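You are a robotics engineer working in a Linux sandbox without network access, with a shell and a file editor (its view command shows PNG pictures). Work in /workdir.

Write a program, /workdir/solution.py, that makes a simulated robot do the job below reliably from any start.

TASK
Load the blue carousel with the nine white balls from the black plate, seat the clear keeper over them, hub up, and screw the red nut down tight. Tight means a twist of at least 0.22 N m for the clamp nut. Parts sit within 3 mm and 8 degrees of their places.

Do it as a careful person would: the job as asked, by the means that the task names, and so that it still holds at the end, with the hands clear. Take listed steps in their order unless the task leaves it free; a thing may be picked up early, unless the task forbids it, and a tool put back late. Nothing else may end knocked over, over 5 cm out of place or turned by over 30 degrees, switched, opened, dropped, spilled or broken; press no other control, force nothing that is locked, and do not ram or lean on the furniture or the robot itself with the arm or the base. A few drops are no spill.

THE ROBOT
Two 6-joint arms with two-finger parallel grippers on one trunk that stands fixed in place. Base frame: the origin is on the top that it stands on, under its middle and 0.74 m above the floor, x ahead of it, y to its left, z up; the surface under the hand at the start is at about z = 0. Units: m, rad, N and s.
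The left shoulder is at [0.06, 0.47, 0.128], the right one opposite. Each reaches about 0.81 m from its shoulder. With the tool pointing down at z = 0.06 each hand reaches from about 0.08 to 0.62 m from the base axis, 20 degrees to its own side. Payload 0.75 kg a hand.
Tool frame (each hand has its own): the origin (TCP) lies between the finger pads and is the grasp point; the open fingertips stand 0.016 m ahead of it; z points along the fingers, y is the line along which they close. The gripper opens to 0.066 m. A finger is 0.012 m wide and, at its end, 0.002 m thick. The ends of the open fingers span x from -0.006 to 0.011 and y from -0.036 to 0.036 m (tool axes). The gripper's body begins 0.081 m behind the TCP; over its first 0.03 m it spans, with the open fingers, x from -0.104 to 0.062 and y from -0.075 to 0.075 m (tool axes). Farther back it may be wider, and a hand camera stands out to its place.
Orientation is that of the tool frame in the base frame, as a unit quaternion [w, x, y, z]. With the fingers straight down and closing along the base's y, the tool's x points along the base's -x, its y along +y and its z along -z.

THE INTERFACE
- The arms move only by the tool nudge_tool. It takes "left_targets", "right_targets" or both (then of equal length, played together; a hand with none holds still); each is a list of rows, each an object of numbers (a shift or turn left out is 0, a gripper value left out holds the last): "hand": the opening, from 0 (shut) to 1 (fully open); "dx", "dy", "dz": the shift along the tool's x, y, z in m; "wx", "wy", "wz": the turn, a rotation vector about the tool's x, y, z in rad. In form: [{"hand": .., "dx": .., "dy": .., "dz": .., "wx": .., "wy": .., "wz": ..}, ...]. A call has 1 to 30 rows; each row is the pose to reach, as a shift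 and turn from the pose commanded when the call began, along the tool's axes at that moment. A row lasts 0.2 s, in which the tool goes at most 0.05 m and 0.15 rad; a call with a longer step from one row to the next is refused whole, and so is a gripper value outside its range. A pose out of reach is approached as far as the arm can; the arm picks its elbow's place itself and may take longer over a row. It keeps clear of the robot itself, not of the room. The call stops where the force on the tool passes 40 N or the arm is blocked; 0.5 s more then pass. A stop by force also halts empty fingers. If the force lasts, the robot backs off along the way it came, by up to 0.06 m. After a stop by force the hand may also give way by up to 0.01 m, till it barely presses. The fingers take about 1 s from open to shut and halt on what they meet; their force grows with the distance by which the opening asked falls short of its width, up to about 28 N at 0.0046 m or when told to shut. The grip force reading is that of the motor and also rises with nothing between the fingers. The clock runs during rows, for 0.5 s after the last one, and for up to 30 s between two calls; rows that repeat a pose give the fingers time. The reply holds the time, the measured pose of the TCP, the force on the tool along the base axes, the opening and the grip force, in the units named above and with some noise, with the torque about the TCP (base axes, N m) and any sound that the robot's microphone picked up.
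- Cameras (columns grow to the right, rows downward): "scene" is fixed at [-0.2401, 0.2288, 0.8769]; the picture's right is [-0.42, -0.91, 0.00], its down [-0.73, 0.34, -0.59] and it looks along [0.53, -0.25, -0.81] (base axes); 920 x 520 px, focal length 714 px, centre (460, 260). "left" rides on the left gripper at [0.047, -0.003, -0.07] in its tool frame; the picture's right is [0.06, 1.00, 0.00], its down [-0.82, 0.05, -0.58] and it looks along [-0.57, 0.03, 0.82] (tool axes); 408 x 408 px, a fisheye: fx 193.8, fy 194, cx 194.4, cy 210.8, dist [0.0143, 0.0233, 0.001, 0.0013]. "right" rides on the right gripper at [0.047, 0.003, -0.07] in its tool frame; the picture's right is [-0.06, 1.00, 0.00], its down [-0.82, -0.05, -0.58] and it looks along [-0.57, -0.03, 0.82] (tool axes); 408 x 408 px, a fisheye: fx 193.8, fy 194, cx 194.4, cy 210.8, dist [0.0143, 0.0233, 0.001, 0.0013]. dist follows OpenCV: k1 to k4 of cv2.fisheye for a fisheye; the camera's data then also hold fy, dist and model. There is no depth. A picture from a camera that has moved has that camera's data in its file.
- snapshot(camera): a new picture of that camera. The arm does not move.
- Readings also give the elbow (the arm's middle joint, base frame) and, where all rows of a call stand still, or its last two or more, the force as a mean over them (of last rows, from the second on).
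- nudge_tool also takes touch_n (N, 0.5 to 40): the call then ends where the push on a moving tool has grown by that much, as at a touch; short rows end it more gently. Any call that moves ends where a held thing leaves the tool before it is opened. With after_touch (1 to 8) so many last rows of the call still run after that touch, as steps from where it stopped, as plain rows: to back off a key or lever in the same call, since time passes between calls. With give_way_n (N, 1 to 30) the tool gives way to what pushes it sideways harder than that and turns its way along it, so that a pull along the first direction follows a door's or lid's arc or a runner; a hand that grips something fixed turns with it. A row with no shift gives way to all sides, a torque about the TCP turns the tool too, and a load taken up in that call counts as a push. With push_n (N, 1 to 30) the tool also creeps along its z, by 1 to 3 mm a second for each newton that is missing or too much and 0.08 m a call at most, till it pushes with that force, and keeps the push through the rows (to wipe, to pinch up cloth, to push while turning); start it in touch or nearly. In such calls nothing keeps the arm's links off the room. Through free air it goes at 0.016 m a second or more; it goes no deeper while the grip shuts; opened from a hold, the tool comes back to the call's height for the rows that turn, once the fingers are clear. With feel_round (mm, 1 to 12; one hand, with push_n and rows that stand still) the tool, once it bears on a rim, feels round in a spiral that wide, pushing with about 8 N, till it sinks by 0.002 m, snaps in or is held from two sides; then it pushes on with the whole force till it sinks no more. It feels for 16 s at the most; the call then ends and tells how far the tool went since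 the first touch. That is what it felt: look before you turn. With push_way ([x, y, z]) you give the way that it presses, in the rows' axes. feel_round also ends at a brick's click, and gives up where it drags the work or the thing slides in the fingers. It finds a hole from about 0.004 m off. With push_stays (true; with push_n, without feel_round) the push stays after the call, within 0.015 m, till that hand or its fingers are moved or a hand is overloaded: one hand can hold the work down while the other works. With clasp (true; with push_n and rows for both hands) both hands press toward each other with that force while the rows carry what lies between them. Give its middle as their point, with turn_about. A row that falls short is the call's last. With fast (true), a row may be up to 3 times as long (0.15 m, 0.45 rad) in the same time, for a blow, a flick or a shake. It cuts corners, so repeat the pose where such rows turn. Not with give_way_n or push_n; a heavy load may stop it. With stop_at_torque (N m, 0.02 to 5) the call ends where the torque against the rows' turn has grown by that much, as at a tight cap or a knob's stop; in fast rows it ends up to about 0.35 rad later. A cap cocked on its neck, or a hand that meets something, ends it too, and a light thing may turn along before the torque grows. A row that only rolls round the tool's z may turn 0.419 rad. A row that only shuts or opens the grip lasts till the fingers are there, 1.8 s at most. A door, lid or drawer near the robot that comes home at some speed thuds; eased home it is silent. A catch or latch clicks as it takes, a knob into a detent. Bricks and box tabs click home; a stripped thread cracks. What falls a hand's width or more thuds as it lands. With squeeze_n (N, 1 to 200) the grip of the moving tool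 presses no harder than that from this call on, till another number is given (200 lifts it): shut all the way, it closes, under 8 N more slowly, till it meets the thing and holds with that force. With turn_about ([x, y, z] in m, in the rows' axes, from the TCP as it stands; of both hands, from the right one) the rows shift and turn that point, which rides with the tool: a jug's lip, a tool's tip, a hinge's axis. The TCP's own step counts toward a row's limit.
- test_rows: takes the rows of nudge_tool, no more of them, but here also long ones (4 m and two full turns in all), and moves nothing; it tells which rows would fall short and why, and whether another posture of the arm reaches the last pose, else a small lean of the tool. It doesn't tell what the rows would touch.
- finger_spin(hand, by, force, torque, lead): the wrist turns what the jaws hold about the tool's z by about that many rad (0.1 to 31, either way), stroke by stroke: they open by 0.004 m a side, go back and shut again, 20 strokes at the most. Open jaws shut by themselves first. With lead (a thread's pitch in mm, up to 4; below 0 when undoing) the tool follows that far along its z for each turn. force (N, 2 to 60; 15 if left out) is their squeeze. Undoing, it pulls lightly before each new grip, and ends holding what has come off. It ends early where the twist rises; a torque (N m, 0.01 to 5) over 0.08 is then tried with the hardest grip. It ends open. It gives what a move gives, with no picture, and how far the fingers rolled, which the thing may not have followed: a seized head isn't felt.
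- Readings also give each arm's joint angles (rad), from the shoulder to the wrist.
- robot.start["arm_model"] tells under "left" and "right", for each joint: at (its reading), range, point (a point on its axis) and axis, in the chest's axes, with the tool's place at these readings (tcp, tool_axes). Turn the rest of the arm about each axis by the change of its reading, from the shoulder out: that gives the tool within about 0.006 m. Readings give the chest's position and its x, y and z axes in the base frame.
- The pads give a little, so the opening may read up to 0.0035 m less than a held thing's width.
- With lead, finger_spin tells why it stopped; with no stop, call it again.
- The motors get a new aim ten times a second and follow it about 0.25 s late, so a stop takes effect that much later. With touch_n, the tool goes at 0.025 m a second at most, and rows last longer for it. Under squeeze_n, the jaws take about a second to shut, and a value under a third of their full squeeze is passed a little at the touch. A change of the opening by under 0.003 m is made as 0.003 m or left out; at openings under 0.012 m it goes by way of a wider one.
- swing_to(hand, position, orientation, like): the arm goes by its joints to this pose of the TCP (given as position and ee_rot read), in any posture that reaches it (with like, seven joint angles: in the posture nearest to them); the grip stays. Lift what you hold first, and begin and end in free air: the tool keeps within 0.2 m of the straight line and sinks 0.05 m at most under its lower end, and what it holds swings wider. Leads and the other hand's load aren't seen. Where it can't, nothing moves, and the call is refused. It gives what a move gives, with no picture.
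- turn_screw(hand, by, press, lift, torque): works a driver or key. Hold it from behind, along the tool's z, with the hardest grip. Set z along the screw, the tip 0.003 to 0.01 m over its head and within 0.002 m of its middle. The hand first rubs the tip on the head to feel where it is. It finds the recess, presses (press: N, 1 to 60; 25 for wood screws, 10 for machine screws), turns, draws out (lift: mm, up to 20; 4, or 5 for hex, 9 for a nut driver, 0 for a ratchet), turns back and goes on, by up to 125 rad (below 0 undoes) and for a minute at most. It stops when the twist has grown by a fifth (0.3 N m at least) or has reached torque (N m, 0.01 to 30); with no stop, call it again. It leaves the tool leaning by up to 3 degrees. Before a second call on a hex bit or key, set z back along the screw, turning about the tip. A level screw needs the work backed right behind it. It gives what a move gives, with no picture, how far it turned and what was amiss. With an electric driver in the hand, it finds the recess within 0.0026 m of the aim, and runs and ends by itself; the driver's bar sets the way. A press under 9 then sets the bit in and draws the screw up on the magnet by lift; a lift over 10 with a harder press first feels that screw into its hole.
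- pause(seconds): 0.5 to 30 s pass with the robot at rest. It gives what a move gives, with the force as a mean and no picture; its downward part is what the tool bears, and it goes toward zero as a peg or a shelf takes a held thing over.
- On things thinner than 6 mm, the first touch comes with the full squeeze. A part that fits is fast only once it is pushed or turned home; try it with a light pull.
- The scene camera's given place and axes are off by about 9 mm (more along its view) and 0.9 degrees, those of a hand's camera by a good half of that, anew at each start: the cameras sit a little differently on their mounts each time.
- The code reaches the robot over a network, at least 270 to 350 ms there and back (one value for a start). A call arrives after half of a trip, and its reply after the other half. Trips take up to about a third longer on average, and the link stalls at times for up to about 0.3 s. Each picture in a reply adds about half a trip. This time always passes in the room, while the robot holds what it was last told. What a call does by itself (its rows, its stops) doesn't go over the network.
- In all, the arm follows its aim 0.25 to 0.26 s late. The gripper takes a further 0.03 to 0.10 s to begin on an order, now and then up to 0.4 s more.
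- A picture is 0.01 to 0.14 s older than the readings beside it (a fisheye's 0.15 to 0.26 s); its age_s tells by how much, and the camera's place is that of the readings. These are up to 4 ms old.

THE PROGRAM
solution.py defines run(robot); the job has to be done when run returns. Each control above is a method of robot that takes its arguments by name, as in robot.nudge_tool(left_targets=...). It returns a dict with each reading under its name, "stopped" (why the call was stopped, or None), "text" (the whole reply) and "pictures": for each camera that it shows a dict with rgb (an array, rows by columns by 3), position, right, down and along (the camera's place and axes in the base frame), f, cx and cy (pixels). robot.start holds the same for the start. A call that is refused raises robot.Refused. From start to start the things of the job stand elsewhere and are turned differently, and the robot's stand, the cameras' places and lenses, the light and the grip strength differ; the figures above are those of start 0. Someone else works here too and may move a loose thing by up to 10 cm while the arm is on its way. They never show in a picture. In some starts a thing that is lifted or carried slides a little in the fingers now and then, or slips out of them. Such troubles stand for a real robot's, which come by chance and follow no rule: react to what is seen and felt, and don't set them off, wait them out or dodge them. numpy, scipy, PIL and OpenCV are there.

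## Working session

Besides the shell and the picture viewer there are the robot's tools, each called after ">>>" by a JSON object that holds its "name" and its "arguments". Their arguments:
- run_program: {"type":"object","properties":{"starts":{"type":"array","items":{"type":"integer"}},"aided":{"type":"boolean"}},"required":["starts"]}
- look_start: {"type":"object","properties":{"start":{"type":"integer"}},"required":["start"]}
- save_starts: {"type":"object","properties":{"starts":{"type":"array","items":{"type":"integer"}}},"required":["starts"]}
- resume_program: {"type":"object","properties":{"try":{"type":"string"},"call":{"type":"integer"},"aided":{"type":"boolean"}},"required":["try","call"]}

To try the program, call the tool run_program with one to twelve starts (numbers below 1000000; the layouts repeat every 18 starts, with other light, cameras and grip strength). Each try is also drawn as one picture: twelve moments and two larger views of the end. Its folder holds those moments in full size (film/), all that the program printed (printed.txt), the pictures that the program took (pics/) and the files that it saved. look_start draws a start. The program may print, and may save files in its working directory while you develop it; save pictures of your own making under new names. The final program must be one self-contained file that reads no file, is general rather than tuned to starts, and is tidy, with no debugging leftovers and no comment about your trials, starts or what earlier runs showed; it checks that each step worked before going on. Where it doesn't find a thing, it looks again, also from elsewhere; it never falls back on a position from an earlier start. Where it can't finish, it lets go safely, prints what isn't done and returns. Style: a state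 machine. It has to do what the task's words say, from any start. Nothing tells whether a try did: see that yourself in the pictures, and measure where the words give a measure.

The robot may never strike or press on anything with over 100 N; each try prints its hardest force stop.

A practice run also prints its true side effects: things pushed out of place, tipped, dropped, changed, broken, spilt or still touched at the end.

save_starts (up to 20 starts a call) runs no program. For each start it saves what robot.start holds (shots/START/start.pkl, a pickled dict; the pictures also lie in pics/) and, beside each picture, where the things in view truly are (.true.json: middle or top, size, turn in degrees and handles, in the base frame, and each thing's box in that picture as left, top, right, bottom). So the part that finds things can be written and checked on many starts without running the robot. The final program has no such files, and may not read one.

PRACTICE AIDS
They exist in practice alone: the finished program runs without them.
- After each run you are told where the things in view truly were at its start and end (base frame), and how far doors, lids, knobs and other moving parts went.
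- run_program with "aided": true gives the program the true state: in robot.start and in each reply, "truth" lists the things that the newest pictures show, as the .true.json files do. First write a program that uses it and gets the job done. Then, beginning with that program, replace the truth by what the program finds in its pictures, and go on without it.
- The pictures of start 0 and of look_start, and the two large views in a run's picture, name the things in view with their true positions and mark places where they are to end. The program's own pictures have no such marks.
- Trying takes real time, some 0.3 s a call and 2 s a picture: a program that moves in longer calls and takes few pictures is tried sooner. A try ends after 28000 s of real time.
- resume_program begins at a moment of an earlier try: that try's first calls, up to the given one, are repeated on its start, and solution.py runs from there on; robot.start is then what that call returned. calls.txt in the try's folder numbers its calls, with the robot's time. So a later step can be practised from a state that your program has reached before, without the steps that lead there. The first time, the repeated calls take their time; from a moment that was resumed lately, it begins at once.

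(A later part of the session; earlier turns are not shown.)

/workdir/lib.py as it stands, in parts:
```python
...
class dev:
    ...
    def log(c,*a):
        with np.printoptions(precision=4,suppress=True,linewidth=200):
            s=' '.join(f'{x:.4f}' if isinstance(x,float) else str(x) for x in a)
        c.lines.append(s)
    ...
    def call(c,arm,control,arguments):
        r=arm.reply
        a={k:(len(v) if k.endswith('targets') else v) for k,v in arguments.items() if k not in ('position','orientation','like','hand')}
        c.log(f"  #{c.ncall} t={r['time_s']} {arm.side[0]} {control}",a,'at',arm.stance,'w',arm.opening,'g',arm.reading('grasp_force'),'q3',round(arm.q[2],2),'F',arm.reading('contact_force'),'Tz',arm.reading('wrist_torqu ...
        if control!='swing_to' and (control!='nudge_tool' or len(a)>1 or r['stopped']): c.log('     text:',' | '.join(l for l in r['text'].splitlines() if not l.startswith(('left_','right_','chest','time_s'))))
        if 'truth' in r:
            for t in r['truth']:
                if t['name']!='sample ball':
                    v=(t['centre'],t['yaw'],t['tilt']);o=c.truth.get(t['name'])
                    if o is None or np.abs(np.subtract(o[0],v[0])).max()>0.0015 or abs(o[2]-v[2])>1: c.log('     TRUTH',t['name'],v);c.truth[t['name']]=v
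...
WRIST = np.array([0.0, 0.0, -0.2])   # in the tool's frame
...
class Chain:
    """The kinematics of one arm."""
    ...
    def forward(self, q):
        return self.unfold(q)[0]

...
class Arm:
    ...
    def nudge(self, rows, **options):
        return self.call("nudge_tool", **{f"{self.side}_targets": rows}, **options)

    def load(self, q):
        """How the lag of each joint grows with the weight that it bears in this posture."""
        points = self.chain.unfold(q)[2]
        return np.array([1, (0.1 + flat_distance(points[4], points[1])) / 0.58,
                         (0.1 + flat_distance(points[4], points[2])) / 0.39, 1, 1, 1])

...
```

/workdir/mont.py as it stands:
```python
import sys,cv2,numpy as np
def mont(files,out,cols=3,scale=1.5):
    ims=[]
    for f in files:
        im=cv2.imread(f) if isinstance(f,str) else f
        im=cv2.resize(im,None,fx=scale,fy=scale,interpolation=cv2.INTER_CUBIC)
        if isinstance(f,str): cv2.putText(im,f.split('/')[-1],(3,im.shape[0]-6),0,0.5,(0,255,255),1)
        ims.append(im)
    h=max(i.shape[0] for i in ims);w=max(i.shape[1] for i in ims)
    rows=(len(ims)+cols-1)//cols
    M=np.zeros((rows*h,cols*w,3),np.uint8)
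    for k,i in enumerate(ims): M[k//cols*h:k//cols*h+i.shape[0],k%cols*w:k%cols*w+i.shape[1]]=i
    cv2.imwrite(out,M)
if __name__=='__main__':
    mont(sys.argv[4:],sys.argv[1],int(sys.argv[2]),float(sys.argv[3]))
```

>>> {"name": "run_program", "arguments": {"starts": [36,39,42,44,45,48], "aided": true}}

```text
start 36: the program ran to its end; ended at 385 s after 150 calls; force stops 0; side effects: none; picture: runs/009_start36/film.png
truly, at the start (base frame, m): scan carousel middle [0.238, -0.023, 0.041], turned -86.0 degrees; sample ball middle [0.245, 0.286, 0.031], turned -96.0 degrees; sample ball middle [0.238, 0.217, 0.031], turned -96.0 degrees; sample ball middle [0.23, 0.147, 0.031], turned -96.0 degrees; sample ball middle [0.315, 0.279, 0.031], turned -96.0 degrees; sample ball middle [0.307, 0.209, 0.031], turned -96.0 degrees; sample ball middle [0.3, 0.14, 0.031], turned -96.0 degrees; sample ball middle [0.385, 0.271, 0.031], turned -96.0 degrees; sample ball middle [0.377, 0.202, 0.031], turned -96.0 degrees; sample ball middle [0.37, 0.132, 0.031], turned -96.0 degrees; ball keeper middle [0.28, -0.289, 0.009], turned -52.0 degrees; clamp nut middle [0.395, -0.125, 0.009], turned -157.0 degrees; pocket plate middle [0.307, 0.209, 0.008], turned -96.0 degrees
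truly, at the end (base frame, m): scan carousel middle [0.238, -0.023, 0.041], turned -86.0 degrees; sample ball middle [0.168, -0.04, 0.031], turned -108.0 degrees; sample ball middle [0.287, -0.075, 0.031], turned -58.0 degrees; sample ball middle [0.298, 0.017, 0.031], turned -108.0 degrees; sample ball middle [0.258, 0.046, 0.031], turned 65.0 degrees; sample ball middle [0.195, -0.081, 0.031], turned -53.0 degrees; sample ball middle [0.173, 0.009, 0.031], turned 91.0 degrees; sample ball middle [0.209, 0.043, 0.031], turned 6.0 degrees; sample ball middle [0.309, -0.031, 0.031], turned -147.0 degrees; sample ball middle [0.242, -0.095, 0.031], turned 31.0 degrees; ball keeper middle [0.28, -0.289, 0.009], turned -52.0 degrees; clamp nut middle [0.395, -0.125, 0.009], turned -157.0 degrees; pocket plate middle [0.307, 0.209, 0.008], turned -96.0 degrees; battery pack middle [0.308, -0.844, 0.014], turned -4.0 degrees; turntable platter middle [0.222, -0.828, 0.005], turned -90.0 degrees
seat_ball: probe drop
seat_ball: probe drop
seat_ball: probe drop
seat_ball: probe drop
Not done: the keeper is not seated; the nut is not tight.

start 39: the program ran to its end; ended at 314 s after 124 calls; force stops 0; side effects: none; picture: runs/009_start39/film.png
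truly, at the start (base frame, m): scan carousel middle [0.234, -0.033, 0.041], turned -101.0 degrees; sample ball middle [0.183, 0.27, 0.031], turned -82.0 degrees; sample ball middle [0.192, 0.2, 0.031], turned -82.0 degrees; sample ball middle [0.201, 0.131, 0.031], turned -82.0 degrees; sample ball middle [0.252, 0.279, 0.031], turned -82.0 degrees; sample ball middle [0.261, 0.21, 0.031], turned -82.0 degrees; sample ball middle [0.271, 0.14, 0.031], turned -82.0 degrees; sample ball middle [0.322, 0.288, 0.031], turned -82.0 degrees; sample ball middle [0.331, 0.219, 0.031], turned -82.0 degrees; sample ball middle [0.34, 0.149, 0.031], turned -82.0 degrees; ball keeper middle [0.296, -0.34, 0.009], turned -109.0 degrees; clamp nut middle [0.43, -0.123, 0.009], turned -169.0 degrees; pocket plate middle [0.261, 0.21, 0.008], turned -82.0 degrees
truly, at the end (base frame, m): scan carousel middle [0.234, -0.033, 0.041], turned -101.0 degrees; sample ball middle [0.301, -0.06, 0.031], turned -116.0 degrees; sample ball middle [0.302, -0.01, 0.031], turned -147.0 degrees; sample ball middle [0.162, -0.033, 0.031], turned -83.0 degrees; sample ball middle [0.222, 0.037, 0.031], turned -77.0 degrees; sample ball middle [0.271, 0.028, 0.031], turned -98.0 degrees; sample ball middle [0.22, -0.104, 0.031], turned 9.0 degrees; sample ball middle [0.268, -0.097, 0.031], turned -146.0 degrees; sample ball middle [0.179, 0.013, 0.031], turned -57.0 degrees; sample ball middle [0.178, -0.079, 0.031], turned -60.0 degrees; ball keeper middle [0.296, -0.34, 0.009], turned -109.0 degrees; clamp nut middle [0.43, -0.123, 0.009], turned -169.0 degrees; pocket plate middle [0.261, 0.21, 0.008], turned -83.0 degrees
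seat_ball: probe drop
seat_ball: probe drop
seat_ball: probe drop
seat_ball: probe drop
Not done: the keeper is not seated; the nut is not tight.

start 42: the program ran to its end; ended at 464 s after 181 calls; force stops 0; side effects: none; picture: runs/009_start42/film.png
truly, at the start (base frame, m): scan carousel middle [0.285, -0.013, 0.041], turned -90.0 degrees; sample ball middle [0.132, 0.334, 0.031], turned -122.0 degrees; sample ball middle [0.094, 0.275, 0.031], turned -122.0 degrees; sample ball middle [0.057, 0.216, 0.031], turned -122.0 degrees; sample ball middle [0.191, 0.297, 0.031], turned -122.0 degrees; sample ball middle [0.154, 0.238, 0.031], turned -122.0 degrees; sample ball middle [0.116, 0.179, 0.031], turned -122.0 degrees; sample ball middle [0.25, 0.26, 0.031], turned -122.0 degrees; sample ball middle [0.213, 0.2, 0.031], turned -122.0 degrees; sample ball middle [0.175, 0.141, 0.031], turned -122.0 degrees; ball keeper middle [0.182, -0.238, 0.009], turned -98.0 degrees; clamp nut middle [0.443, -0.049, 0.009], turned -164.0 degrees; pocket plate middle [0.154, 0.238, 0.008], turned -122.0 degrees; battery pack middle [0.308, -0.844, 0.014], turned -4.0 degrees; turntable platter middle [0.222, -0.828, 0.005], turned -90.0 degrees
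truly, at the end (base frame, m): scan carousel middle [0.285, -0.013, 0.041], turned -90.0 degrees; sample ball middle [0.31, 0.055, 0.031], turned -123.0 degrees; sample ball middle [0.214, -0.026, 0.031], turned -100.0 degrees; sample ball middle [0.356, -0.026, 0.031], turned -112.0 degrees; sample ball middle [0.347, 0.023, 0.031], turned -157.0 degrees; sample ball middle [0.239, -0.068, 0.031], turned -66.0 degrees; sample ball middle [0.331, -0.068, 0.031], turned -126.0 degrees; sample ball middle [0.429, -0.619, 0.02], turned -56.0 degrees; sample ball middle [0.285, -0.085, 0.031], turned 44.0 degrees; ball keeper middle [0.182, -0.238, 0.009], turned -98.0 degrees; clamp nut middle [0.447, -0.047, 0.009], turned -159.0 degrees; pocket plate middle [0.154, 0.238, 0.008], turned -122.0 degrees; battery pack middle [0.308, -0.844, 0.014], turned -4.0 degrees; turntable platter middle [0.222, -0.828, 0.005], turned -90.0 degrees
seat_ball: probe drop
seat_ball: probe drop
seat_ball: probe drop
seat_ball: probe drop
Not done: 2 of the balls are not loaded; the keeper is not seated; the nut is not tight.

start 44: the program ran to its end; ended at 488 s after 187 calls; force stops 0; side effects: none; picture: runs/009_start44/film.png
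truly, at the start (base frame, m): scan carousel middle [0.212, -0.039, 0.041], turned -91.0 degrees; sample ball middle [0.204, 0.272, 0.031], turned -80.0 degrees; sample ball middle [0.216, 0.203, 0.031], turned -80.0 degrees; sample ball middle [0.227, 0.134, 0.031], turned -80.0 degrees; sample ball middle [0.273, 0.284, 0.031], turned -80.0 degrees; sample ball middle [0.285, 0.215, 0.031], turned -80.0 degrees; sample ball middle [0.296, 0.146, 0.031], turned -80.0 degrees; sample ball middle [0.342, 0.296, 0.031], turned -80.0 degrees; sample ball middle [0.354, 0.227, 0.031], turned -80.0 degrees; sample ball middle [0.366, 0.158, 0.031], turned -80.0 degrees; ball keeper middle [0.267, -0.354, 0.009], turned -107.0 degrees; clamp nut middle [0.406, -0.114, 0.009], turned 168.0 degrees; pocket plate middle [0.285, 0.215, 0.008], turned -80.0 degrees
truly, at the end (base frame, m): scan carousel middle [0.212, -0.039, 0.041], turned -91.0 degrees; sample ball middle [0.188, 0.029, 0.031], turned -17.0 degrees; sample ball middle [0.165, -0.093, 0.031], turned -40.0 degrees; sample ball middle [0.275, -0.004, 0.031], turned -103.0 degrees; sample ball middle [0.15, -0.002, 0.031], turned -121.0 degrees; sample ball middle [0.257, -0.095, 0.031], turned -2.0 degrees; sample ball middle [0.141, -0.05, 0.031], turned -53.0 degrees; sample ball middle [0.211, -0.111, 0.031], turned 33.0 degrees; sample ball middle [0.282, -0.053, 0.031], turned -169.0 degrees; sample ball middle [0.6, 0.012, 0.021], turned 63.0 degrees; ball keeper middle [0.267, -0.354, 0.009], turned -107.0 degrees; clamp nut middle [0.406, -0.114, 0.009], turned 168.0 degrees; pocket plate middle [0.285, 0.215, 0.008], turned -80.0 degrees
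seat_ball: probe drop
seat_ball: probe drop
seat_ball: probe drop
seat_ball: probe drop
Not done: 1 of the balls are not loaded; the keeper is not seated; the nut is not tight.

start 45: the program ran to its end; ended at 159 s after 63 calls; force stops 0; side effects: none; picture: runs/009_start45/film.png
truly, at the start (base frame, m): scan carousel middle [0.185, -0.013, 0.041], turned -90.0 degrees; sample ball middle [0.097, 0.272, 0.031], turned -76.0 degrees; sample ball middle [0.114, 0.204, 0.031], turned -76.0 degrees; sample ball middle [0.131, 0.136, 0.031], turned -76.0 degrees; sample ball middle [0.165, 0.289, 0.031], turned -76.0 degrees; sample ball middle [0.182, 0.221, 0.031], turned -76.0 degrees; sample ball middle [0.199, 0.153, 0.031], turned -76.0 degrees; sample ball middle [0.233, 0.306, 0.031], turned -76.0 degrees; sample ball middle [0.25, 0.238, 0.031], turned -76.0 degrees; sample ball middle [0.267, 0.17, 0.031], turned -76.0 degrees; ball keeper middle [0.153, -0.276, 0.009], turned -83.0 degrees; clamp nut middle [0.374, -0.022, 0.009], turned 146.0 degrees; pocket plate middle [0.182, 0.221, 0.008], turned -76.0 degrees
truly, at the end (base frame, m): scan carousel middle [0.21, -0.086, 0.041], turned -95.0 degrees; sample ball middle [0.097, 0.272, 0.031], turned -76.0 degrees; sample ball middle [0.114, 0.204, 0.031], turned -76.0 degrees; sample ball middle [0.131, 0.136, 0.031], turned -76.0 degrees; sample ball middle [0.165, 0.289, 0.031], turned -76.0 degrees; sample ball middle [0.182, 0.221, 0.031], turned -76.0 degrees; sample ball middle [0.199, 0.153, 0.031], turned -76.0 degrees; sample ball middle [0.233, 0.306, 0.031], turned -76.0 degrees; sample ball middle [0.25, 0.238, 0.031], turned -76.0 degrees; sample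 ball middle [0.267, 0.17, 0.031], turned -76.0 degrees; ball keeper middle [0.153, -0.276, 0.009], turned -83.0 degrees; clamp nut middle [0.374, -0.022, 0.009], turned 146.0 degrees; pocket plate middle [0.182, 0.221, 0.008], turned -76.0 degrees
check_pockets: the carousel moved while it was being measured
check_pockets: the left hand cannot make out the carousel
check_pockets: the left hand cannot make out the carousel
check_pockets: the left hand cannot make out the carousel
check_pockets: the left hand cannot make out the carousel
check_pockets: the left hand cannot make out the carousel
check_pockets: the left hand cannot make out the carousel
Not done: 9 of the balls are not loaded; the keeper is not seated; the nut is not tight.

start 48: the program ran to its end; ended at 379 s after 153 calls; force stops 0; side effects: sample ball on the floor; picture: runs/009_start48/film.png
truly, at the start (base frame, m): scan carousel middle [0.191, -0.006, 0.041], turned -90.0 degrees; sample ball middle [0.238, 0.288, 0.031], turned -63.0 degrees; sample ball middle [0.269, 0.225, 0.031], turned -63.0 degrees; sample ball middle [0.301, 0.163, 0.031], turned -63.0 degrees; sample ball middle [0.3, 0.319, 0.031], turned -63.0 degrees; sample ball middle [0.332, 0.257, 0.031], turned -63.0 degrees; sample ball middle [0.363, 0.195, 0.031], turned -63.0 degrees; sample ball middle [0.362, 0.351, 0.031], turned -63.0 degrees; sample ball middle [0.394, 0.289, 0.031], turned -63.0 degrees; sample ball middle [0.426, 0.226, 0.031], turned -63.0 degrees; ball keeper middle [0.201, -0.296, 0.009], turned -71.0 degrees; clamp nut middle [0.394, -0.106, 0.009], turned 170.0 degrees; pocket plate middle [0.332, 0.257, 0.008], turned -63.0 degrees; battery pack middle [0.258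, -0.844, 0.014], turned -4.0 degrees
truly, at the end (base frame, m): scan carousel middle [0.191, -0.006, 0.041], turned -90.0 degrees; sample ball middle [0.12, -0.019, 0.031], turned -41.0 degrees; sample ball middle [0.191, -0.079, 0.031], turned -75.0 degrees; sample ball middle [0.159, 0.386, 0.021], turned -142.0 degrees; sample ball middle [0.237, -0.062, 0.031], turned -26.0 degrees; sample ball middle [0.145, -0.062, 0.031], turned -46.0 degrees; sample ball middle [0.129, 0.03, 0.031], turned -130.0 degrees; sample ball middle [0.262, -0.019, 0.031], turned -113.0 degrees; sample ball middle [0.253, 0.029, 0.031], turned -127.0 degrees; ball keeper middle [0.201, -0.296, 0.009], turned -71.0 degrees; clamp nut middle [0.391, -0.108, 0.009], turned 174.0 degrees; pocket plate middle [0.332, 0.257, 0.008], turned -63.0 degrees; battery pack middle [0.258, -0.844, 0.014], turned -4.0 degrees
seat_ball: probe drop
seat_ball: probe drop
seat_ball: probe drop
seat_ball: probe drop
fetch_ball: the left arm was stopped: out of reach
fetch_ball: the left arm was stopped: out of reach
fetch_ball: the left arm was stopped: out of reach
fetch_ball: the left arm was stopped: out of reach
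fetch_ball: the left arm was stopped: out of reach
fetch_ball: the left arm was stopped: out of reach
fetch_ball: the left arm was stopped: out of reach
Not done: 2 of the balls are not loaded; the keeper is not seated; the nut is not tight.
```

```bash
cd /workdir; grep -v "   off\|^ *\[" runs/009_start45/log.txt | cut -c1-170 | sed 's/nudge_tool //; s/_targets//' | head -60; echo; grep -n -B6 -A3 -m1 "TROUBLE the left arm was stopped" runs/009_start48/log.txt | cut -c1-400
```

```text
STATE survey left [0 0 0 0 0 0 0 0 0]
   view 0 scene
      fit carousel 0.98 361 0.0037
carousel [ 0.1913 -0.0253  0.0037] -0.1716 [-0.0042 -0.0064] [0 0 0 0 0 0 0 0 0]
loose 9 [[0.19, 0.207, 0.024], [0.172, 0.277, 0.027], [0.257, 0.226, 0.03], [0.24, 0.295, 0.029], [0.121, 0.19, 0.025], [0.103, 0.259, 0.025], [0.208, 0.139, 0.025], [0.2
STATE check_pockets left [0 0 0 0 0 0 0 0 0]
  #2 t=2.1 r swing_to {} at [ 0.2884 -0.004   0.2315  0.006  -0.01    0.008 ] w 0.0661 g 0.1 q3 0.3900 F [ -6.7 -13.1  -7.2] Tz 0.0600  
     TRUTH scan carousel ([0.185, -0.013, 0.041], -90.0, 0)
     TRUTH ball keeper ([0.153, -0.276, 0.009], -83.0, 0)
     TRUTH clamp nut ([0.374, -0.022, 0.009], 146.0, 0)
     TRUTH pocket plate ([0.182, 0.221, 0.008], -76.0, 0)
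  #3 t=7.6 r {'right': 23} at [ 0.3616 -0.4702  0.221   0.004  -0.     -0.    ] w 0.0661 g 0.1 q3 1.8000 F [ 0.6  0.  -2.8] Tz -0.0100  
  #4 t=8.7 l swing_to {} at [ 0.3139  0.3914  0.2751 -0.      0.008   0.01  ] w 0.0661 g 0.0 q3 1.7200 F [-2.2  1.3 -5.7] Tz -0.0400  
  #5 t=13.7 l {'left': 21} at [ 0.1786  0.0005  0.2012 -1.049   0.0052 -0.003 ] w 0.0661 g 0.1 q3 1.0100 F [ 0.2  1.1 -2.8] Tz -0.0400  
   view 1 left
      fit fingers 0.93
   view 2 left
      fit carousel 0.14 49 0.0126
      fit carousel 0.22 82 0.0003
      fit carousel 0.21 77 0.0004
      fit carousel 0.99 365 -0.0049
carousel [ 0.1961  0.0156 -0.0049] -0.1316 [ 0.0805 -0.003 ] [0 0 0 0 0 0 0 0 0]
calibration [ 0.4082  0.2982 -1.4263  1.2625 -3.2255  0.002 ] [-0.0025 -0.0031  0.0104] [-0.0474 -0.0386 -0.0261] [ 0.1916 -0.0184  0.    ] 
carousel [ 0.1916 -0.0184  0.    ] -0.1407 [0. 0.] [0 0 0 0 0 0 0 0 0]
  #7 t=18.0 l {'left': 12} at [ 0.1658  0.0049  0.1432 -1.7035 -0.0248 -0.204 ] w 0.0661 g 0.0 q3 1.3600 F [-0.6  5.5 -2.7] Tz -0.0600  
     TRUTH scan carousel ([0.21, -0.086, 0.041], -95.0, 0)
   view 3 left
      fit carousel 0.11 40 0.0058
      fit carousel 0.16 56 0.0041
      fit carousel 0.13 44 0.0107
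      fit carousel 0.95 295 0.0011
carousel [ 0.2201 -0.0918  0.0011] -0.2274 [-0.0114 -0.0104] [0 0 0 0 0 0 0 0 0]
calibration [ -1.8293 -23.5063  32.251   -1.5827 -19.792  -15.4688] [-6.2395 -1.0534 -2.1115] [ 2.1824 -7.964  -0.7144] [0.1698 0.0344 0.    ] 
TROUBLE the carousel moved while it was being measured
STATE check_pockets left [0 0 0 0 0 0 0 0 0]
  #9 t=23.5 l {'left': 16} at [ 0.192  -0.0128  0.2001 -1.0503 -0.0007 -0.0035] w 0.0661 g 0.1 q3 0.3300 F [  2.2 -10.1   2.9] Tz -0.0600  
   view 4 left
      fit fingers 0.92
   view 5 left
      fit carousel 0.14 51 -0.0054
      fit carousel 0.20 71 -0.0006
      fit carousel 0.22 78 -0.0074
      fit carousel 0.16 57 -0.0043
      fit carousel 0.17 62 -0.0028
      fit carousel 0.26 90 0.0163
      fit carousel 0.16 56 -0.0059
      fit carousel 0.23 83 -0.0023
      fit carousel 0.17 59 -0.0005
  #11 t=27.9 l {'left': 12} at [ 0.1923 -0.0553  0.1367 -1.6981 -0.0174 -0.1941] w 0.0661 g 0.1 q3 0.3400 F [  3.3 -18.9   0.1] Tz -0.0100  
   view 6 left
      fit carousel 0.11 38 0.0028
      fit carousel 0.18 58 0.0058
      fit carousel 0.18 57 0.0027
      fit carousel 0.14 43 -0.0011
      fit carousel 0.14 42 -0.0032
      fit carousel 0.11 37 -0.0100
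      fit carousel 0.15 45 0.0052
      fit carousel 0.16 49 0.0044
      fit carousel 0.16 46 0.0026
  #13 t=32.6 l {'left': 14} at [ 0.1386  0.0104  0.156  -0.8999 -0.232  -0.1873] w 0.0661 g 0.1 q3 1.0000 F [  1.7 -18.3   1.5] Tz -0.0300  

295-  #111 t=276.2 l nudge_tool {'left_targets': 19} at [ 0.1852  0.3901  0.127  -0.6009  0.082   0.114 ] w 0.0528 g 0.1 q3 2.4400 F [-1.6  1.6  0.1] Tz 0.0200  
296-   off [ 1.1162 -0.2257  2.0136 -0.8649 -2.7195 -9.7578]
297-  #112 t=277.4 l nudge_tool {'left_targets': 1} at [ 0.185   0.3899  0.127  -0.6091  0.0789  0.1151] w 0.0598 g 0.0 q3 2.4400 F [-2.3 -0.4  1.3] Tz -0.0400  
298-   view 31 left
299-loose 1 [[0.167, 0.391, 0.021]]
300-  #114 t=280.9 l nudge_tool {'left_targets': 14} at [ 0.1707  0.3876  0.0393 -0.5979  0.0806  0.1169] w 0.0598 g 0.1 q3 2.6800 F [ 2.1 -1.   5.2] Tz -0.1000  
301:TROUBLE the left arm was stopped: out of reach
302-STATE check_pockets left [1 1 0 0 1 1 1 1 1]
303-  #115 t=282.0 l swing_to {} at [ 0.1705  0.3879  0.0393 -0.596   0.0811  0.1189] w 0.0598 g 0.0 q3 2.6800 F [ 1.1  0.  -5.5] Tz 0.0800  
304-  #116 t=287.8 l nudge_tool {'left_targets': 25} at [ 0.1973  0.0109  0.1727 -0.7955 -0.2126 -0.2045] w 0.0598 g 0.0 q3 1.4700 F [0.1 0.1 0.8] Tz 0.0600  
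```

```bash
cd /workdir && for s in 36 39 42 44 48; do echo "== $s"; grep "^STATE\|^TROUBLE\|^loose" runs/009_start$s/log.txt | awk '{ if ($1=="STATE") printf "%s%s ", substr($2,1,7), ($3=="left"?"":"R"); else if ($1=="loose") printf "(%s) ", $2; else printf "!! " }'; echo; done
```

```text
== 36
survey (9) check_p (9) fetch_b (9) seat_ba !! check_p (8) fetch_b (8) seat_ba !! check_p (7) fetch_b (8) seat_ba !! check_p (7) fetch_b (8) seat_ba !! check_p (8) fetch_b (9) seat_ba fetch_b (8) seat_ba fetch_b (7) seat_ba fetch_b (6) seat_ba fetch_b (5) seat_ba fetch_b (4) seat_ba fetch_b check_pR (3) fetch_bR (3) seat_baR fetch_bR (2) seat_baR fetch_bR (1) seat_baR check_pR (0) check_kR 
== 39
survey (9) check_p (9) fetch_b (9) seat_ba !! check_p (8) fetch_b (9) seat_ba !! check_p (9) fetch_b (9) seat_ba !! check_p (9) fetch_b (9) seat_ba !! check_p (8) fetch_b (8) seat_ba fetch_b (6) seat_ba fetch_b (6) seat_ba fetch_b (5) seat_ba fetch_b (4) seat_ba fetch_b (3) seat_ba fetch_b (2) seat_ba fetch_b (1) seat_ba check_p (0) check_k 
== 42
survey (8) check_p (8) fetch_b (6) seat_ba !! check_p (5) fetch_b (6) seat_ba !! check_p (5) fetch_b (5) seat_ba !! check_p (4) fetch_b (4) seat_ba !! check_p (3) fetch_b (6) seat_ba fetch_b (5) seat_ba fetch_b (5) seat_ba fetch_b (4) seat_ba fetch_b (3) seat_ba fetch_b (2) seat_ba fetch_b (1) seat_ba fetch_b search_ (1) (0) (0) (0) (0) (1) (5) check_pR (1) fetch_bR (0) fetch_bR search_R (0) (1) check_pR (0) fetch_bR search_R (0) (0) (0) (0) (0) (0) (0) (0) check_p (0) fetch_b search_ (1) (0) (0) (0) (0) (0) (0) (0) check_pR (0) fetch_bR search_R 
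== 44
survey (9) check_p (9) fetch_b (9) seat_ba !! check_p (9) fetch_b (9) seat_ba !! check_p (9) fetch_b (9) seat_ba !! check_p (9) fetch_b (9) seat_ba !! check_p (9) fetch_b (9) seat_ba fetch_b (8) seat_ba fetch_b (7) seat_ba fetch_b (7) seat_ba fetch_b (7) seat_ba fetch_b (6) seat_ba fetch_b (5) seat_ba fetch_b check_pR (3) fetch_bR (0) fetch_bR search_R (1) (1) (1) (1) (1) (1) (1) (1) check_p (2) fetch_b check_pR (3) fetch_bR (0) fetch_bR search_R (1) (1) (1) (1) (1) (2) check_p (1) fetch_b search_ (0) (1) (1) (1) (1) (2) check_pR (2) fetch_bR search_R (1) (1) (2) check_pR (1) fetch_bR search_R 
== 48
survey (9) check_p (9) fetch_b (9) seat_ba !! check_p (8) fetch_b (8) seat_ba !! check_p (8) fetch_b (8) seat_ba !! check_p (7) fetch_b (7) seat_ba !! check_p (8) fetch_b (8) seat_ba fetch_b (6) seat_ba fetch_b (5) seat_ba fetch_b (4) seat_ba fetch_b (3) seat_ba fetch_b (2) seat_ba fetch_b (1) seat_ba fetch_b search_ (1) check_p (2) fetch_b (1) !! check_p (1) fetch_b (1) !! check_p (1) fetch_b (1) !! check_p (1) fetch_b (1) !! check_p (1) fetch_b (1) !! check_p (1) fetch_b (1) !! check_p (1) fetch_b (1) !! 
```

```bash
cd /workdir && python3 - <<'EOF'
from tools import *; from lib import *
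import re,os
s=pickle.load(open('shots/0/start.pkl','rb'));c=Chain(s,'left');print(c.limits.T)
for q3 in (2.5,2.6,2.68,2.75): 
    q=np.array([0,0.3,q3,0,0,0]);print(q3,np.linalg.norm(c.forward(q)@WRIST-c.shoulder).round(3),end='; ')
print()
for run in sorted(os.listdir('runs')):
    if run[:3] not in ('008','009'): continue
    t=open(f'runs/{run}/log.txt').read();o=''
    for m in re.finditer(r'calibration \[(.*?)\].*?\n (\[\[.*?\]\])',t,re.S):
        off=np.array(m[1].split(),float);d=np.array(re.findall(r'-?\d+\.\d*',m[2]),float).reshape(-1,6)
        if len(d)in(2,4): o+=f' {len(d)}:{np.abs(off).max():.1f}deg,{np.linalg.norm(d,axis=1).max():.2f}mm'
    print(run,o)
EOF
grep "^loose\|STATE\|view\|^carousel" runs/009_start44/log.txt | sed -n '/check_pockets right/,$p' | head -14 | cut -c1-200;  grep "^loose\|STATE\|view" runs/009_start42/log.txt | sed -n '/search_balls/,$p' | head -24 | cut -c1-200
```

```text
[[-3.0543 -1.8151  0.0349 -3.0543 -1.8326 -3.0543]
 [ 3.0543  1.2217  3.1067  3.0543  2.1991  3.0543]]
2.5 0.246; 2.6 0.218; 2.68 0.195; 2.75 0.175; 
008_start19  2:2.4deg,0.37mm 4:2.4deg,0.56mm 2:1.5deg,0.50mm 4:1.8deg,0.96mm
008_start20  2:1.9deg,0.36mm 4:2.2deg,0.63mm 2:2.3deg,0.68mm 4:2.3deg,1.18mm
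008_start22  2:2.5deg,0.34mm 4:2.7deg,0.53mm 2:1.7deg,0.69mm 4:1.7deg,1.08mm
008_start23  2:1.9deg,0.51mm 4:1.9deg,0.73mm 2:1.7deg,0.56mm 4:2.0deg,1.38mm
008_start25  2:2.7deg,0.25mm 4:2.7deg,1.41mm 2:2.0deg,0.48mm 4:2.2deg,1.12mm
008_start31  2:4.4deg,0.27mm 4:4.6deg,1.12mm 2:2.3deg,0.33mm 4:2.0deg,1.00mm
008_start32  2:3.9deg,0.20mm 4:3.7deg,0.63mm 2:2.7deg,0.45mm 4:2.6deg,1.04mm
008_start34  2:5.3deg,0.63mm 4:5.0deg,0.90mm 2:1.6deg,0.58mm 4:3.1deg,0.86mm
009_start36  2:2.7deg,0.25mm 4:2.9deg,0.59mm 2:3.8deg,0.50mm 4:3.8deg,1.61mm
009_start39  2:2.9deg,0.40mm 4:3.0deg,0.83mm
009_start42  2:2.7deg,0.18mm 4:2.6deg,0.72mm 2:1.8deg,0.52mm 4:2.0deg,0.71mm
009_start44  2:4.9deg,0.36mm 4:4.9deg,0.87mm 2:2.5deg,0.41mm 4:2.6deg,1.23mm
009_start45  2:32.3deg,20.88mm
009_start48  2:3.1deg,0.17mm 4:3.3deg,0.56mm
STATE check_pockets right [1 1 0 1 1 1 1 1 1]
   view 34 right
carousel [ 0.2118 -0.037  -0.    ] -0.1837 [ 0.0059 -0.0035] [1 1 0 1 1 1 1 1 1]
loose 3 [[0.598, -0.004, 0.022], [0.566, 0.014, 0.037], [0.253, -0.129, 0.021]]
STATE fetch_ball right [1 1 0 1 1 1 1 1 1]
   view 35 right
carousel [ 0.2122 -0.037   0.0006] -0.1838 [-0.0003 -0.0081] [1 1 0 1 1 1 1 1 1]
loose 0 []
STATE fetch_ball right [1 1 0 1 1 1 1 1 1]
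STATE search_balls right [1 1 0 1 1 1 1 1 1]
   view 36 scene
loose 1 [[0.599, 0.015, 0.024]]
   view 37 scene
loose 1 [[0.6, 0.015, 0.023]]
STATE search_balls left [1 1 1 0 0 1 1 1 1]
   view 29 scene
loose 1 [[0.319, -0.094, 0.031]]
   view 30 scene
loose 0 []
   view 31 left
loose 0 []
   view 32 left
loose 0 []
   view 33 left
loose 0 []
   view 34 right
loose 1 [[0.225, -0.064, 0.037]]
   view 35 right
loose 5 [[0.319, -0.06, 0.037], [0.344, -0.015, 0.037], [0.225, -0.06, 0.037], [0.336, 0.037, 0.037], [0.294, 0.085, 0.021]]
STATE check_pockets right [1 1 1 0 0 1 1 1 1]
   view 36 right
   view 37 right
   view 38 right
   view 39 right
   view 40 right
   view 41 right
loose 1 [[0.294, 0.085, 0.021]]
STATE fetch_ball right [1 1 1 0 0 1 1 1 1]
```

```bash
cd /workdir && wc -l src/*.py && cat src/a_base.py src/b_view.py
```

```text
  100 src/a_base.py
  240 src/b_view.py
  246 src/c_parts.py
  384 src/d_arm.py
  578 src/e_job.py
 1548 total
"""Load the carousel with nine balls, seat the keeper over them and screw the nut tight.

Each arm first calibrates its joints and its hand camera on its own fingers and on the
carousel. From then on every part is located by fitting its outline to a fresh picture.
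The job itself is the state machine in class Job.
"""
import collections
import itertools

import cv2
import numpy as np
from scipy import ndimage
from scipy.optimize import least_squares
from scipy.spatial.transform import Rotation
import dev  #DEV

# Sizes of the parts in metres. A part's frame has its origin under its middle, z up.
BALL_R = 0.02135
SEAT_Z = 0.031                       # middle of a ball that sits in a pocket
CAROUSEL_R, FOOT_Z, DECK_Z, POCKET_R = 0.097, 0.0013, 0.016, 0.0151
BOSS_R, BOSS_Z, STUD_R, STUD_Z = 0.015, 0.0468, 0.004, 0.082
KEEPER_R, SHEET_Z, HOLE_R = 0.093, (0.0008, 0.0032), 0.01473
HUB_R, HUB_Z, HUB_EDGE_Z, BORE_R = 0.016, 0.018, 0.0168, 0.00445
NUT_R, NUT_Z, COLLAR_Z = 0.017, 0.017, 0.005
SECTOR = 2 * np.pi / 9
RING = 0.072 * np.array([[np.cos(k * SECTOR), np.sin(k * SECTOR), 0.0] for k in range(9)])
TABLE = (-0.12, 0.70, -0.62, 0.62)   # x and y limits of the area that is searched
FULL_OPENING = 0.066
UP = np.array([0.0, 0.0, 1.0])


# ---------------------------------------------------------------- geometry

def unit(v):
    return v / np.maximum(np.linalg.norm(v, axis=-1, keepdims=True), 1e-12)


def rotation(vector):
    return cv2.Rodrigues(np.asarray(vector, float))[0]


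def rotation_vector(R):
    return Rotation.from_matrix(R).as_rotvec()


def nearest_rotation(M):
    u, _, vt = np.linalg.svd(M)
    return u @ vt


def wrap(angle, period=2 * np.pi):
    return (angle + period / 2) % period - period / 2


def flat_distance(a, b):
    return np.linalg.norm((np.asarray(a) - b)[..., :2], axis=-1)


class Pose:
    """A rigid placement; pose @ x maps another pose or an array of points."""

    def __init__(self, p, R=np.eye(3)):
        self.p, self.R = np.array(p, float), np.array(R, float)

    @classmethod
    def upright(cls, p, yaw=0.0, lean=(0.0, 0.0)):
        return cls(p, rotation([lean[0], lean[1], 0.0]) @ rotation(yaw * UP))

    def __matmul__(self, other):
        if isinstance(other, Pose):
            return Pose(self.R @ other.p + self.p, self.R @ other.R)
        return np.asarray(other) @ self.R.T + self.p

    def inverse(self):
        return Pose(-self.R.T @ self.p, self.R.T)

    def shifted(self, shift):
        return Pose(self.p + shift, self.R)

    @property
    def lean(self):
        """The horizontal rotation vector that tips the vertical onto this pose's z."""
        axis = np.cross(UP, self.R[:, 2])
        return unit(axis)[:2] * np.arctan2(np.linalg.norm(axis), self.R[2, 2])

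    @property
    def tilt(self):
        return float(np.linalg.norm(self.lean))

    @property
    def yaw(self):
        level = rotation(np.r_[-self.lean, 0.0]) @ self.R
        return float(np.arctan2(level[1, 0], level[0, 0]))


FLIP = Pose(np.zeros(3), np.diag([-1.0, 1.0, -1.0]))   # from an upright frame to the tool's


def tool_down(p, yaw=0.0, lean=(0.0, 0.0)):
    return Pose.upright(p, yaw, lean) @ FLIP


# ---------------------------------------------------------------- pictures

def camera_pose(picture):
    axes = np.array([picture["right"], picture["down"], picture["along"]], float).T
    return Pose(picture["position"], nearest_rotation(axes))


def sample(image, pixels):
    """Interpolate an image at an array of (column, row) places; zero outside it."""
    flat = np.nan_to_num(pixels, nan=-9.0).reshape(-1, 2).astype(np.float32)
    padded = np.resize(flat, (len(flat) // 512 + 1, 512, 2))
    values = cv2.remap(image, padded[..., 0], padded[..., 1], cv2.INTER_LINEAR)
    values = values.reshape((-1,) + image.shape[2:])[:len(flat)]
    return values.reshape(pixels.shape[:-1] + image.shape[2:])


def edge_strength(slope, change):
    """The size of a colour step, as far as it goes the way of change (any way if that is zero)."""
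    size = np.linalg.norm(slope, axis=-1)
    return np.where(change.any(-1), np.clip(2 * np.sum(slope * change, -1), 0, size), size)


class View:
    """A picture with its lens, its camera's pose and a mask of the usable pixels."""

    def __init__(self, picture, pose=None, balance=np.ones(3)):
        self.image = (picture["rgb"] * balance).astype(np.float32)
        self.pose = pose or camera_pose(picture)
        self.focal = np.array([picture["f"], picture.get("fy", picture["f"])])
        self.centre = np.array([picture["cx"], picture["cy"]])
        self.distortion = picture.get("dist")
        self.usable = np.zeros(self.image.shape[:2], np.float32)
        self.usable[2:-2, 2:-2] = 1
        if self.distortion is not None:
            rows, columns = np.indices(self.usable.shape)
            off_axis = np.hypot(columns - self.centre[0], rows - self.centre[1])
            self.usable[off_axis > 1.16 * self.focal[0]] = 0

    def pixels(self, points):
        local = (points - self.pose.p) @ self.pose.R
        if self.distortion is None:
            return local[..., :2] / np.maximum(local[..., 2:], 1e-3) * self.focal + self.centre
        radius = np.hypot(local[..., 0], local[..., 1]) + 1e-12
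        angle = np.arctan2(radius, local[..., 2])
        bent = angle * np.polyval(np.r_[self.distortion[::-1], 1.0], angle ** 2)
        return local[..., :2] * (bent / radius)[..., None] * self.focal + self.centre

    def sees(self, pixels):
        return sample(self.usable, pixels) > 0.99

    def hide(self, polygon):
        """Mask the pixels that a polygon in space covers."""
        steps = np.linspace(0, 1, 12, endpoint=False)[:, None, None]
        dense = polygon + steps * (np.roll(polygon, -1, 0) - polygon)
        corners = self.pixels(dense.transpose(1, 0, 2).reshape(-1, 3)).round().astype(np.int32)
        cv2.fillPoly(self.usable, [corners], 0)
        cv2.polylines(self.usable, [corners], True, 0, 4)

    def hide_sphere(self, centre, radius):
        self.hide(sphere(self.pose.p, centre, 16, radius=radius)[:, :3])

    def excess(self, channel, other):
        """How much one colour channel exceeds another, from -1 to 1."""
        a, b = self.image[..., channel], self.image[..., other]
        return (a - b) / (a + b + 25)

    def from_above(self, image, height, step):
        """A level grid over the table, an image's values on it, and where those are valid."""
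        x, y = np.meshgrid(np.arange(*TABLE[:2], step), np.arange(*TABLE[2:], step), indexing="ij")
        grid = np.stack([x, y, np.full_like(x, height)], -1)
        pixels = self.pixels(grid)
        steep = flat_distance(grid, self.pose.p) < 2.2 * (self.pose.p[2] - height)
        return grid, sample(image, pixels), self.sees(pixels) & steep

    def edges(self, pixels, normals, reach, change):
        """The strongest edge across each pixel: its offset along the normal and its strength."""
        offsets = np.arange(-reach - 1, reach + 1.01, 0.5)
        lines = pixels[:, None] + offsets[None, :, None] * normals[:, None]
        sideways = normals[:, None, ::-1] * [-1, 1]
        profile = sum(sample(self.image, lines + k * sideways) for k in (-1, 0, 1)) / 3
        strength = edge_strength(profile[:, 2:] - profile[:, :-2], change[:, None])
        clear = self.sees(lines)
        strength *= clear[:, 2:] & clear[:, :-2]
        offsets = offsets[1:-1]
        best = np.argmax((strength * (1 - 0.4 * (offsets / reach) ** 2))[:, 1:-1], 1) + 1
        before, peak, after = (strength[np.arange(len(best)), best + k] for k in (-1, 0, 1))
        between = 0.5 * (before - after) / np.minimum(before - 2 * peak + after, -1e-6)
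        is_peak = (peak >= before) & (peak >= after)
        return offsets[best] + 0.5 * np.clip(between, -1, 1), peak * is_peak


def colour_balance(picture):
    """Channel gains that make the grey table top neutral in this camera's pictures."""
    view = View(picture)
    _, colours, valid = view.from_above(view.image, 0.0, 0.01)
    colours = colours[valid]
    pale = colours[colours.min(1) > 0.72 * colours.max(1)]
    if len(pale) < 50:
        return np.ones(3)
    grey = np.median(pale[pale.sum(1) >= np.percentile(pale.sum(1), 40)], 0)
    return grey.mean() / np.maximum(grey, 1)


# ---------------------------------------------------------------- outlines and their fit
# An outline has one row per point: place, outward direction, tangent, colour change outward.

ANY = np.zeros(3)
DARKER = -unit(np.ones(3))
LESS_BLUE = unit(np.array([1.0, 0.3, -0.6]))
LESS_TEAL = unit(np.array([1.0, -0.35, -0.35]))
LESS_RED = unit(np.array([-0.7, 0.5, 0.5]))


def circle(centre, radius, count, change=ANY, axis=UP):
    first = unit(np.cross(axis, [0.6, 0.8, 0.0] if abs(axis[2]) > 0.5 else UP))
    angles = np.arange(count)[:, None] * 2 * np.pi / count
    outward = np.cos(angles) * first + np.sin(angles) * np.cross(axis, first)
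    return np.hstack([centre + radius * outward, outward, np.cross(axis, outward),
                      np.tile(change, (count, 1))])


def wall(eye, centre, radius, low, high, count, change=ANY, hole=False):
    """The silhouette of an upright cylinder or bore: its lower edge where its wall shows."""
    rows = circle(centre + high * UP, radius, count, change)
    facing = np.sum(rows[:, 3:6] * (eye - rows[:, :3]), 1) > 0
    rows[facing != hole, 2] += low - high
    return rows


def sphere(eye, centre, count, change=ANY, radius=BALL_R):
    nearness = min(radius / np.linalg.norm(eye - centre), 0.7)
    axis = unit(eye - centre)
    return circle(centre + axis * radius * nearness, radius * np.sqrt(1 - nearness ** 2), count, change, axis)


def unhidden(rows, eye, blockers):
    """The rows that are not behind any of the blocking spheres (centre, radius)."""
    for centre, radius in blockers:
        sight = rows[:, :3] - eye
        length = np.linalg.norm(sight, axis=1)
        along = sight @ (centre - eye) / length
        miss = np.sum((centre - eye) ** 2) - along ** 2
        rows = rows[(miss > radius ** 2) | (along > length - 0.002)]
    return rows


def trace(view, pose, rows):
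    """For rows of an outline: their places, their pixels and their outward normals in the picture."""
    points = pose @ rows[:, :3]
    pixels = view.pixels(points)
    outward, along = (view.pixels(points + 1e-4 * rows[:, k:k + 3] @ pose.R.T) - pixels for k in (3, 6))
    normals = unit(along)[:, ::-1] * [1, -1]
    return points, pixels, normals * np.where(np.sum(normals * outward, 1) < 0, -1, 1)[:, None]


def edge_evidence(view, pose, outline, reach):
    """For the visible outline points: place, pixel, normal, offset and strength of the edge."""
    rows = outline(pose.inverse() @ view.pose.p)
    rows = rows[view.sees(view.pixels(pose @ rows[:, :3]))]
    points, pixels, normals = trace(view, pose, rows)
    if not len(rows):
        return points, pixels, normals, np.zeros(0), np.zeros(0)
    return (points, pixels, normals) + view.edges(pixels, normals, reach, rows[:, 9:])


def support(view, pose, outline, within=0.9):
    """The share of the visible outline that lies on edges, and the number of such points."""
    *_, offsets, strengths = edge_evidence(view, pose, outline, 3.5)
    hits = int(np.sum((np.abs(offsets) < within) & (strengths > 4)))
    return hits / max(len(offsets), 1), hits


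def fit(view, pose, outline, reaches, spread, expected=None):
    """Move a pose until its outline lies on the picture's edges.

    spread tells how far the pose may plausibly be from the expected one: turns about the
    base's axes, then shifts along them.
    """
    expected = expected or pose
    stiffness = 1 / np.asarray(spread, float) ** 2
    for reach in reaches:
        points, pixels, normals, offsets, strengths = edge_evidence(view, pose, outline, reach)
        if np.sum(strengths > 3) < 6:
            break
        pull = np.stack([np.sum((view.pixels(points + 1e-5 * axis) - pixels) * normals, 1)
                         for axis in np.eye(3)], 1) / 1e-5
        slope = np.hstack([np.cross(points - pose.p, pull), pull])
        drift = np.r_[rotation_vector(pose.R @ expected.R.T), pose.p - expected.p]
        trust = np.clip((strengths - 3) / 12, 0, 1)
        step = np.zeros(6)
        for scale in np.geomspace(reach, max(0.35, reach / 7), 5):
            weights = trust / (1 + ((slope @ step - offsets) / scale) ** 2)
            step = np.linalg.solve(slope.T @ (slope * weights[:, None]) + np.diag(stiffness),
                                   slope.T @ (weights * offsets) - stiffness * drift)
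        pose = Pose(pose.p + step[3:], rotation(step[:3]) @ pose.R)
    return pose


def placements(view, guesses, outline, span):
    """The guessed poses, each shifted level to where its outline meets most edges; the best first."""
    blurred = cv2.GaussianBlur(view.image, (0, 0), 1.2)
    step = 3 * np.linalg.norm(guesses[0].p - view.pose.p) / view.focal[0]
    ticks = step * np.arange(-round(span / step), round(span / step) + 1)
    shifts = np.stack(np.meshgrid(ticks, ticks, [0.0]), -1).reshape(-1, 3)
    scored = []
    for guess in guesses:
        rows = outline(guess.inverse() @ view.pose.p)
        rows = rows[::len(rows) // 140 + 1]
        points, _, normals = trace(view, guess, rows)
        pixels = view.pixels(points + shifts[:, None])
        outside, inside = pixels + 2 * normals, pixels - 2 * normals
        strength = edge_strength(sample(blurred, outside) - sample(blurred, inside), rows[:, 9:])
        score = np.mean(np.tanh(strength / 25) * (view.sees(outside) & view.sees(inside)), 1)
        scored.append((score.max(), guess.shifted(shifts[score.argmax()])))
    return [pose for _, pose in sorted(scored, key=lambda entry: -entry[0])]


def peaks(score, floor, separation, count):
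    """Index pairs of the highest local maxima of a score map."""
    found = np.argwhere((score >= ndimage.maximum_filter(score, separation)) & (score > floor))
    return [tuple(at) for at in found[np.argsort(-score[tuple(found.T)])][:count]]


def disc_candidates(view, image, height, inner, outer, floor, step, ignore=None):
    """Places where an image is higher on one level ring (least, most radius) than on another."""
    grid, values, valid = view.from_above(image, height, step)
    if ignore is not None:
        valid &= sample(ignore.astype(np.float32), view.pixels(grid)) < 0.5
    span = np.arange(-int(outer[1] / step), int(outer[1] / step) + 1) * step
    radii = np.hypot(*np.meshgrid(span, span))
    score = 0
    for (least, most), sign in ((inner, 1), (outer, -1)):
        kernel = ((radii >= least) & (radii <= most)).astype(np.float32)
        total, seen = (cv2.filter2D(layer.astype(np.float32), -1, kernel / kernel.sum(),
                                    borderType=cv2.BORDER_CONSTANT)
                       for layer in (values * valid, valid))
        score = score + np.where(seen > 0.2, sign * total / (seen + 0.1), -1)
    return [grid[at] - height * UP for at in peaks(score, floor, int(inner[1] / step), 4)]
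```

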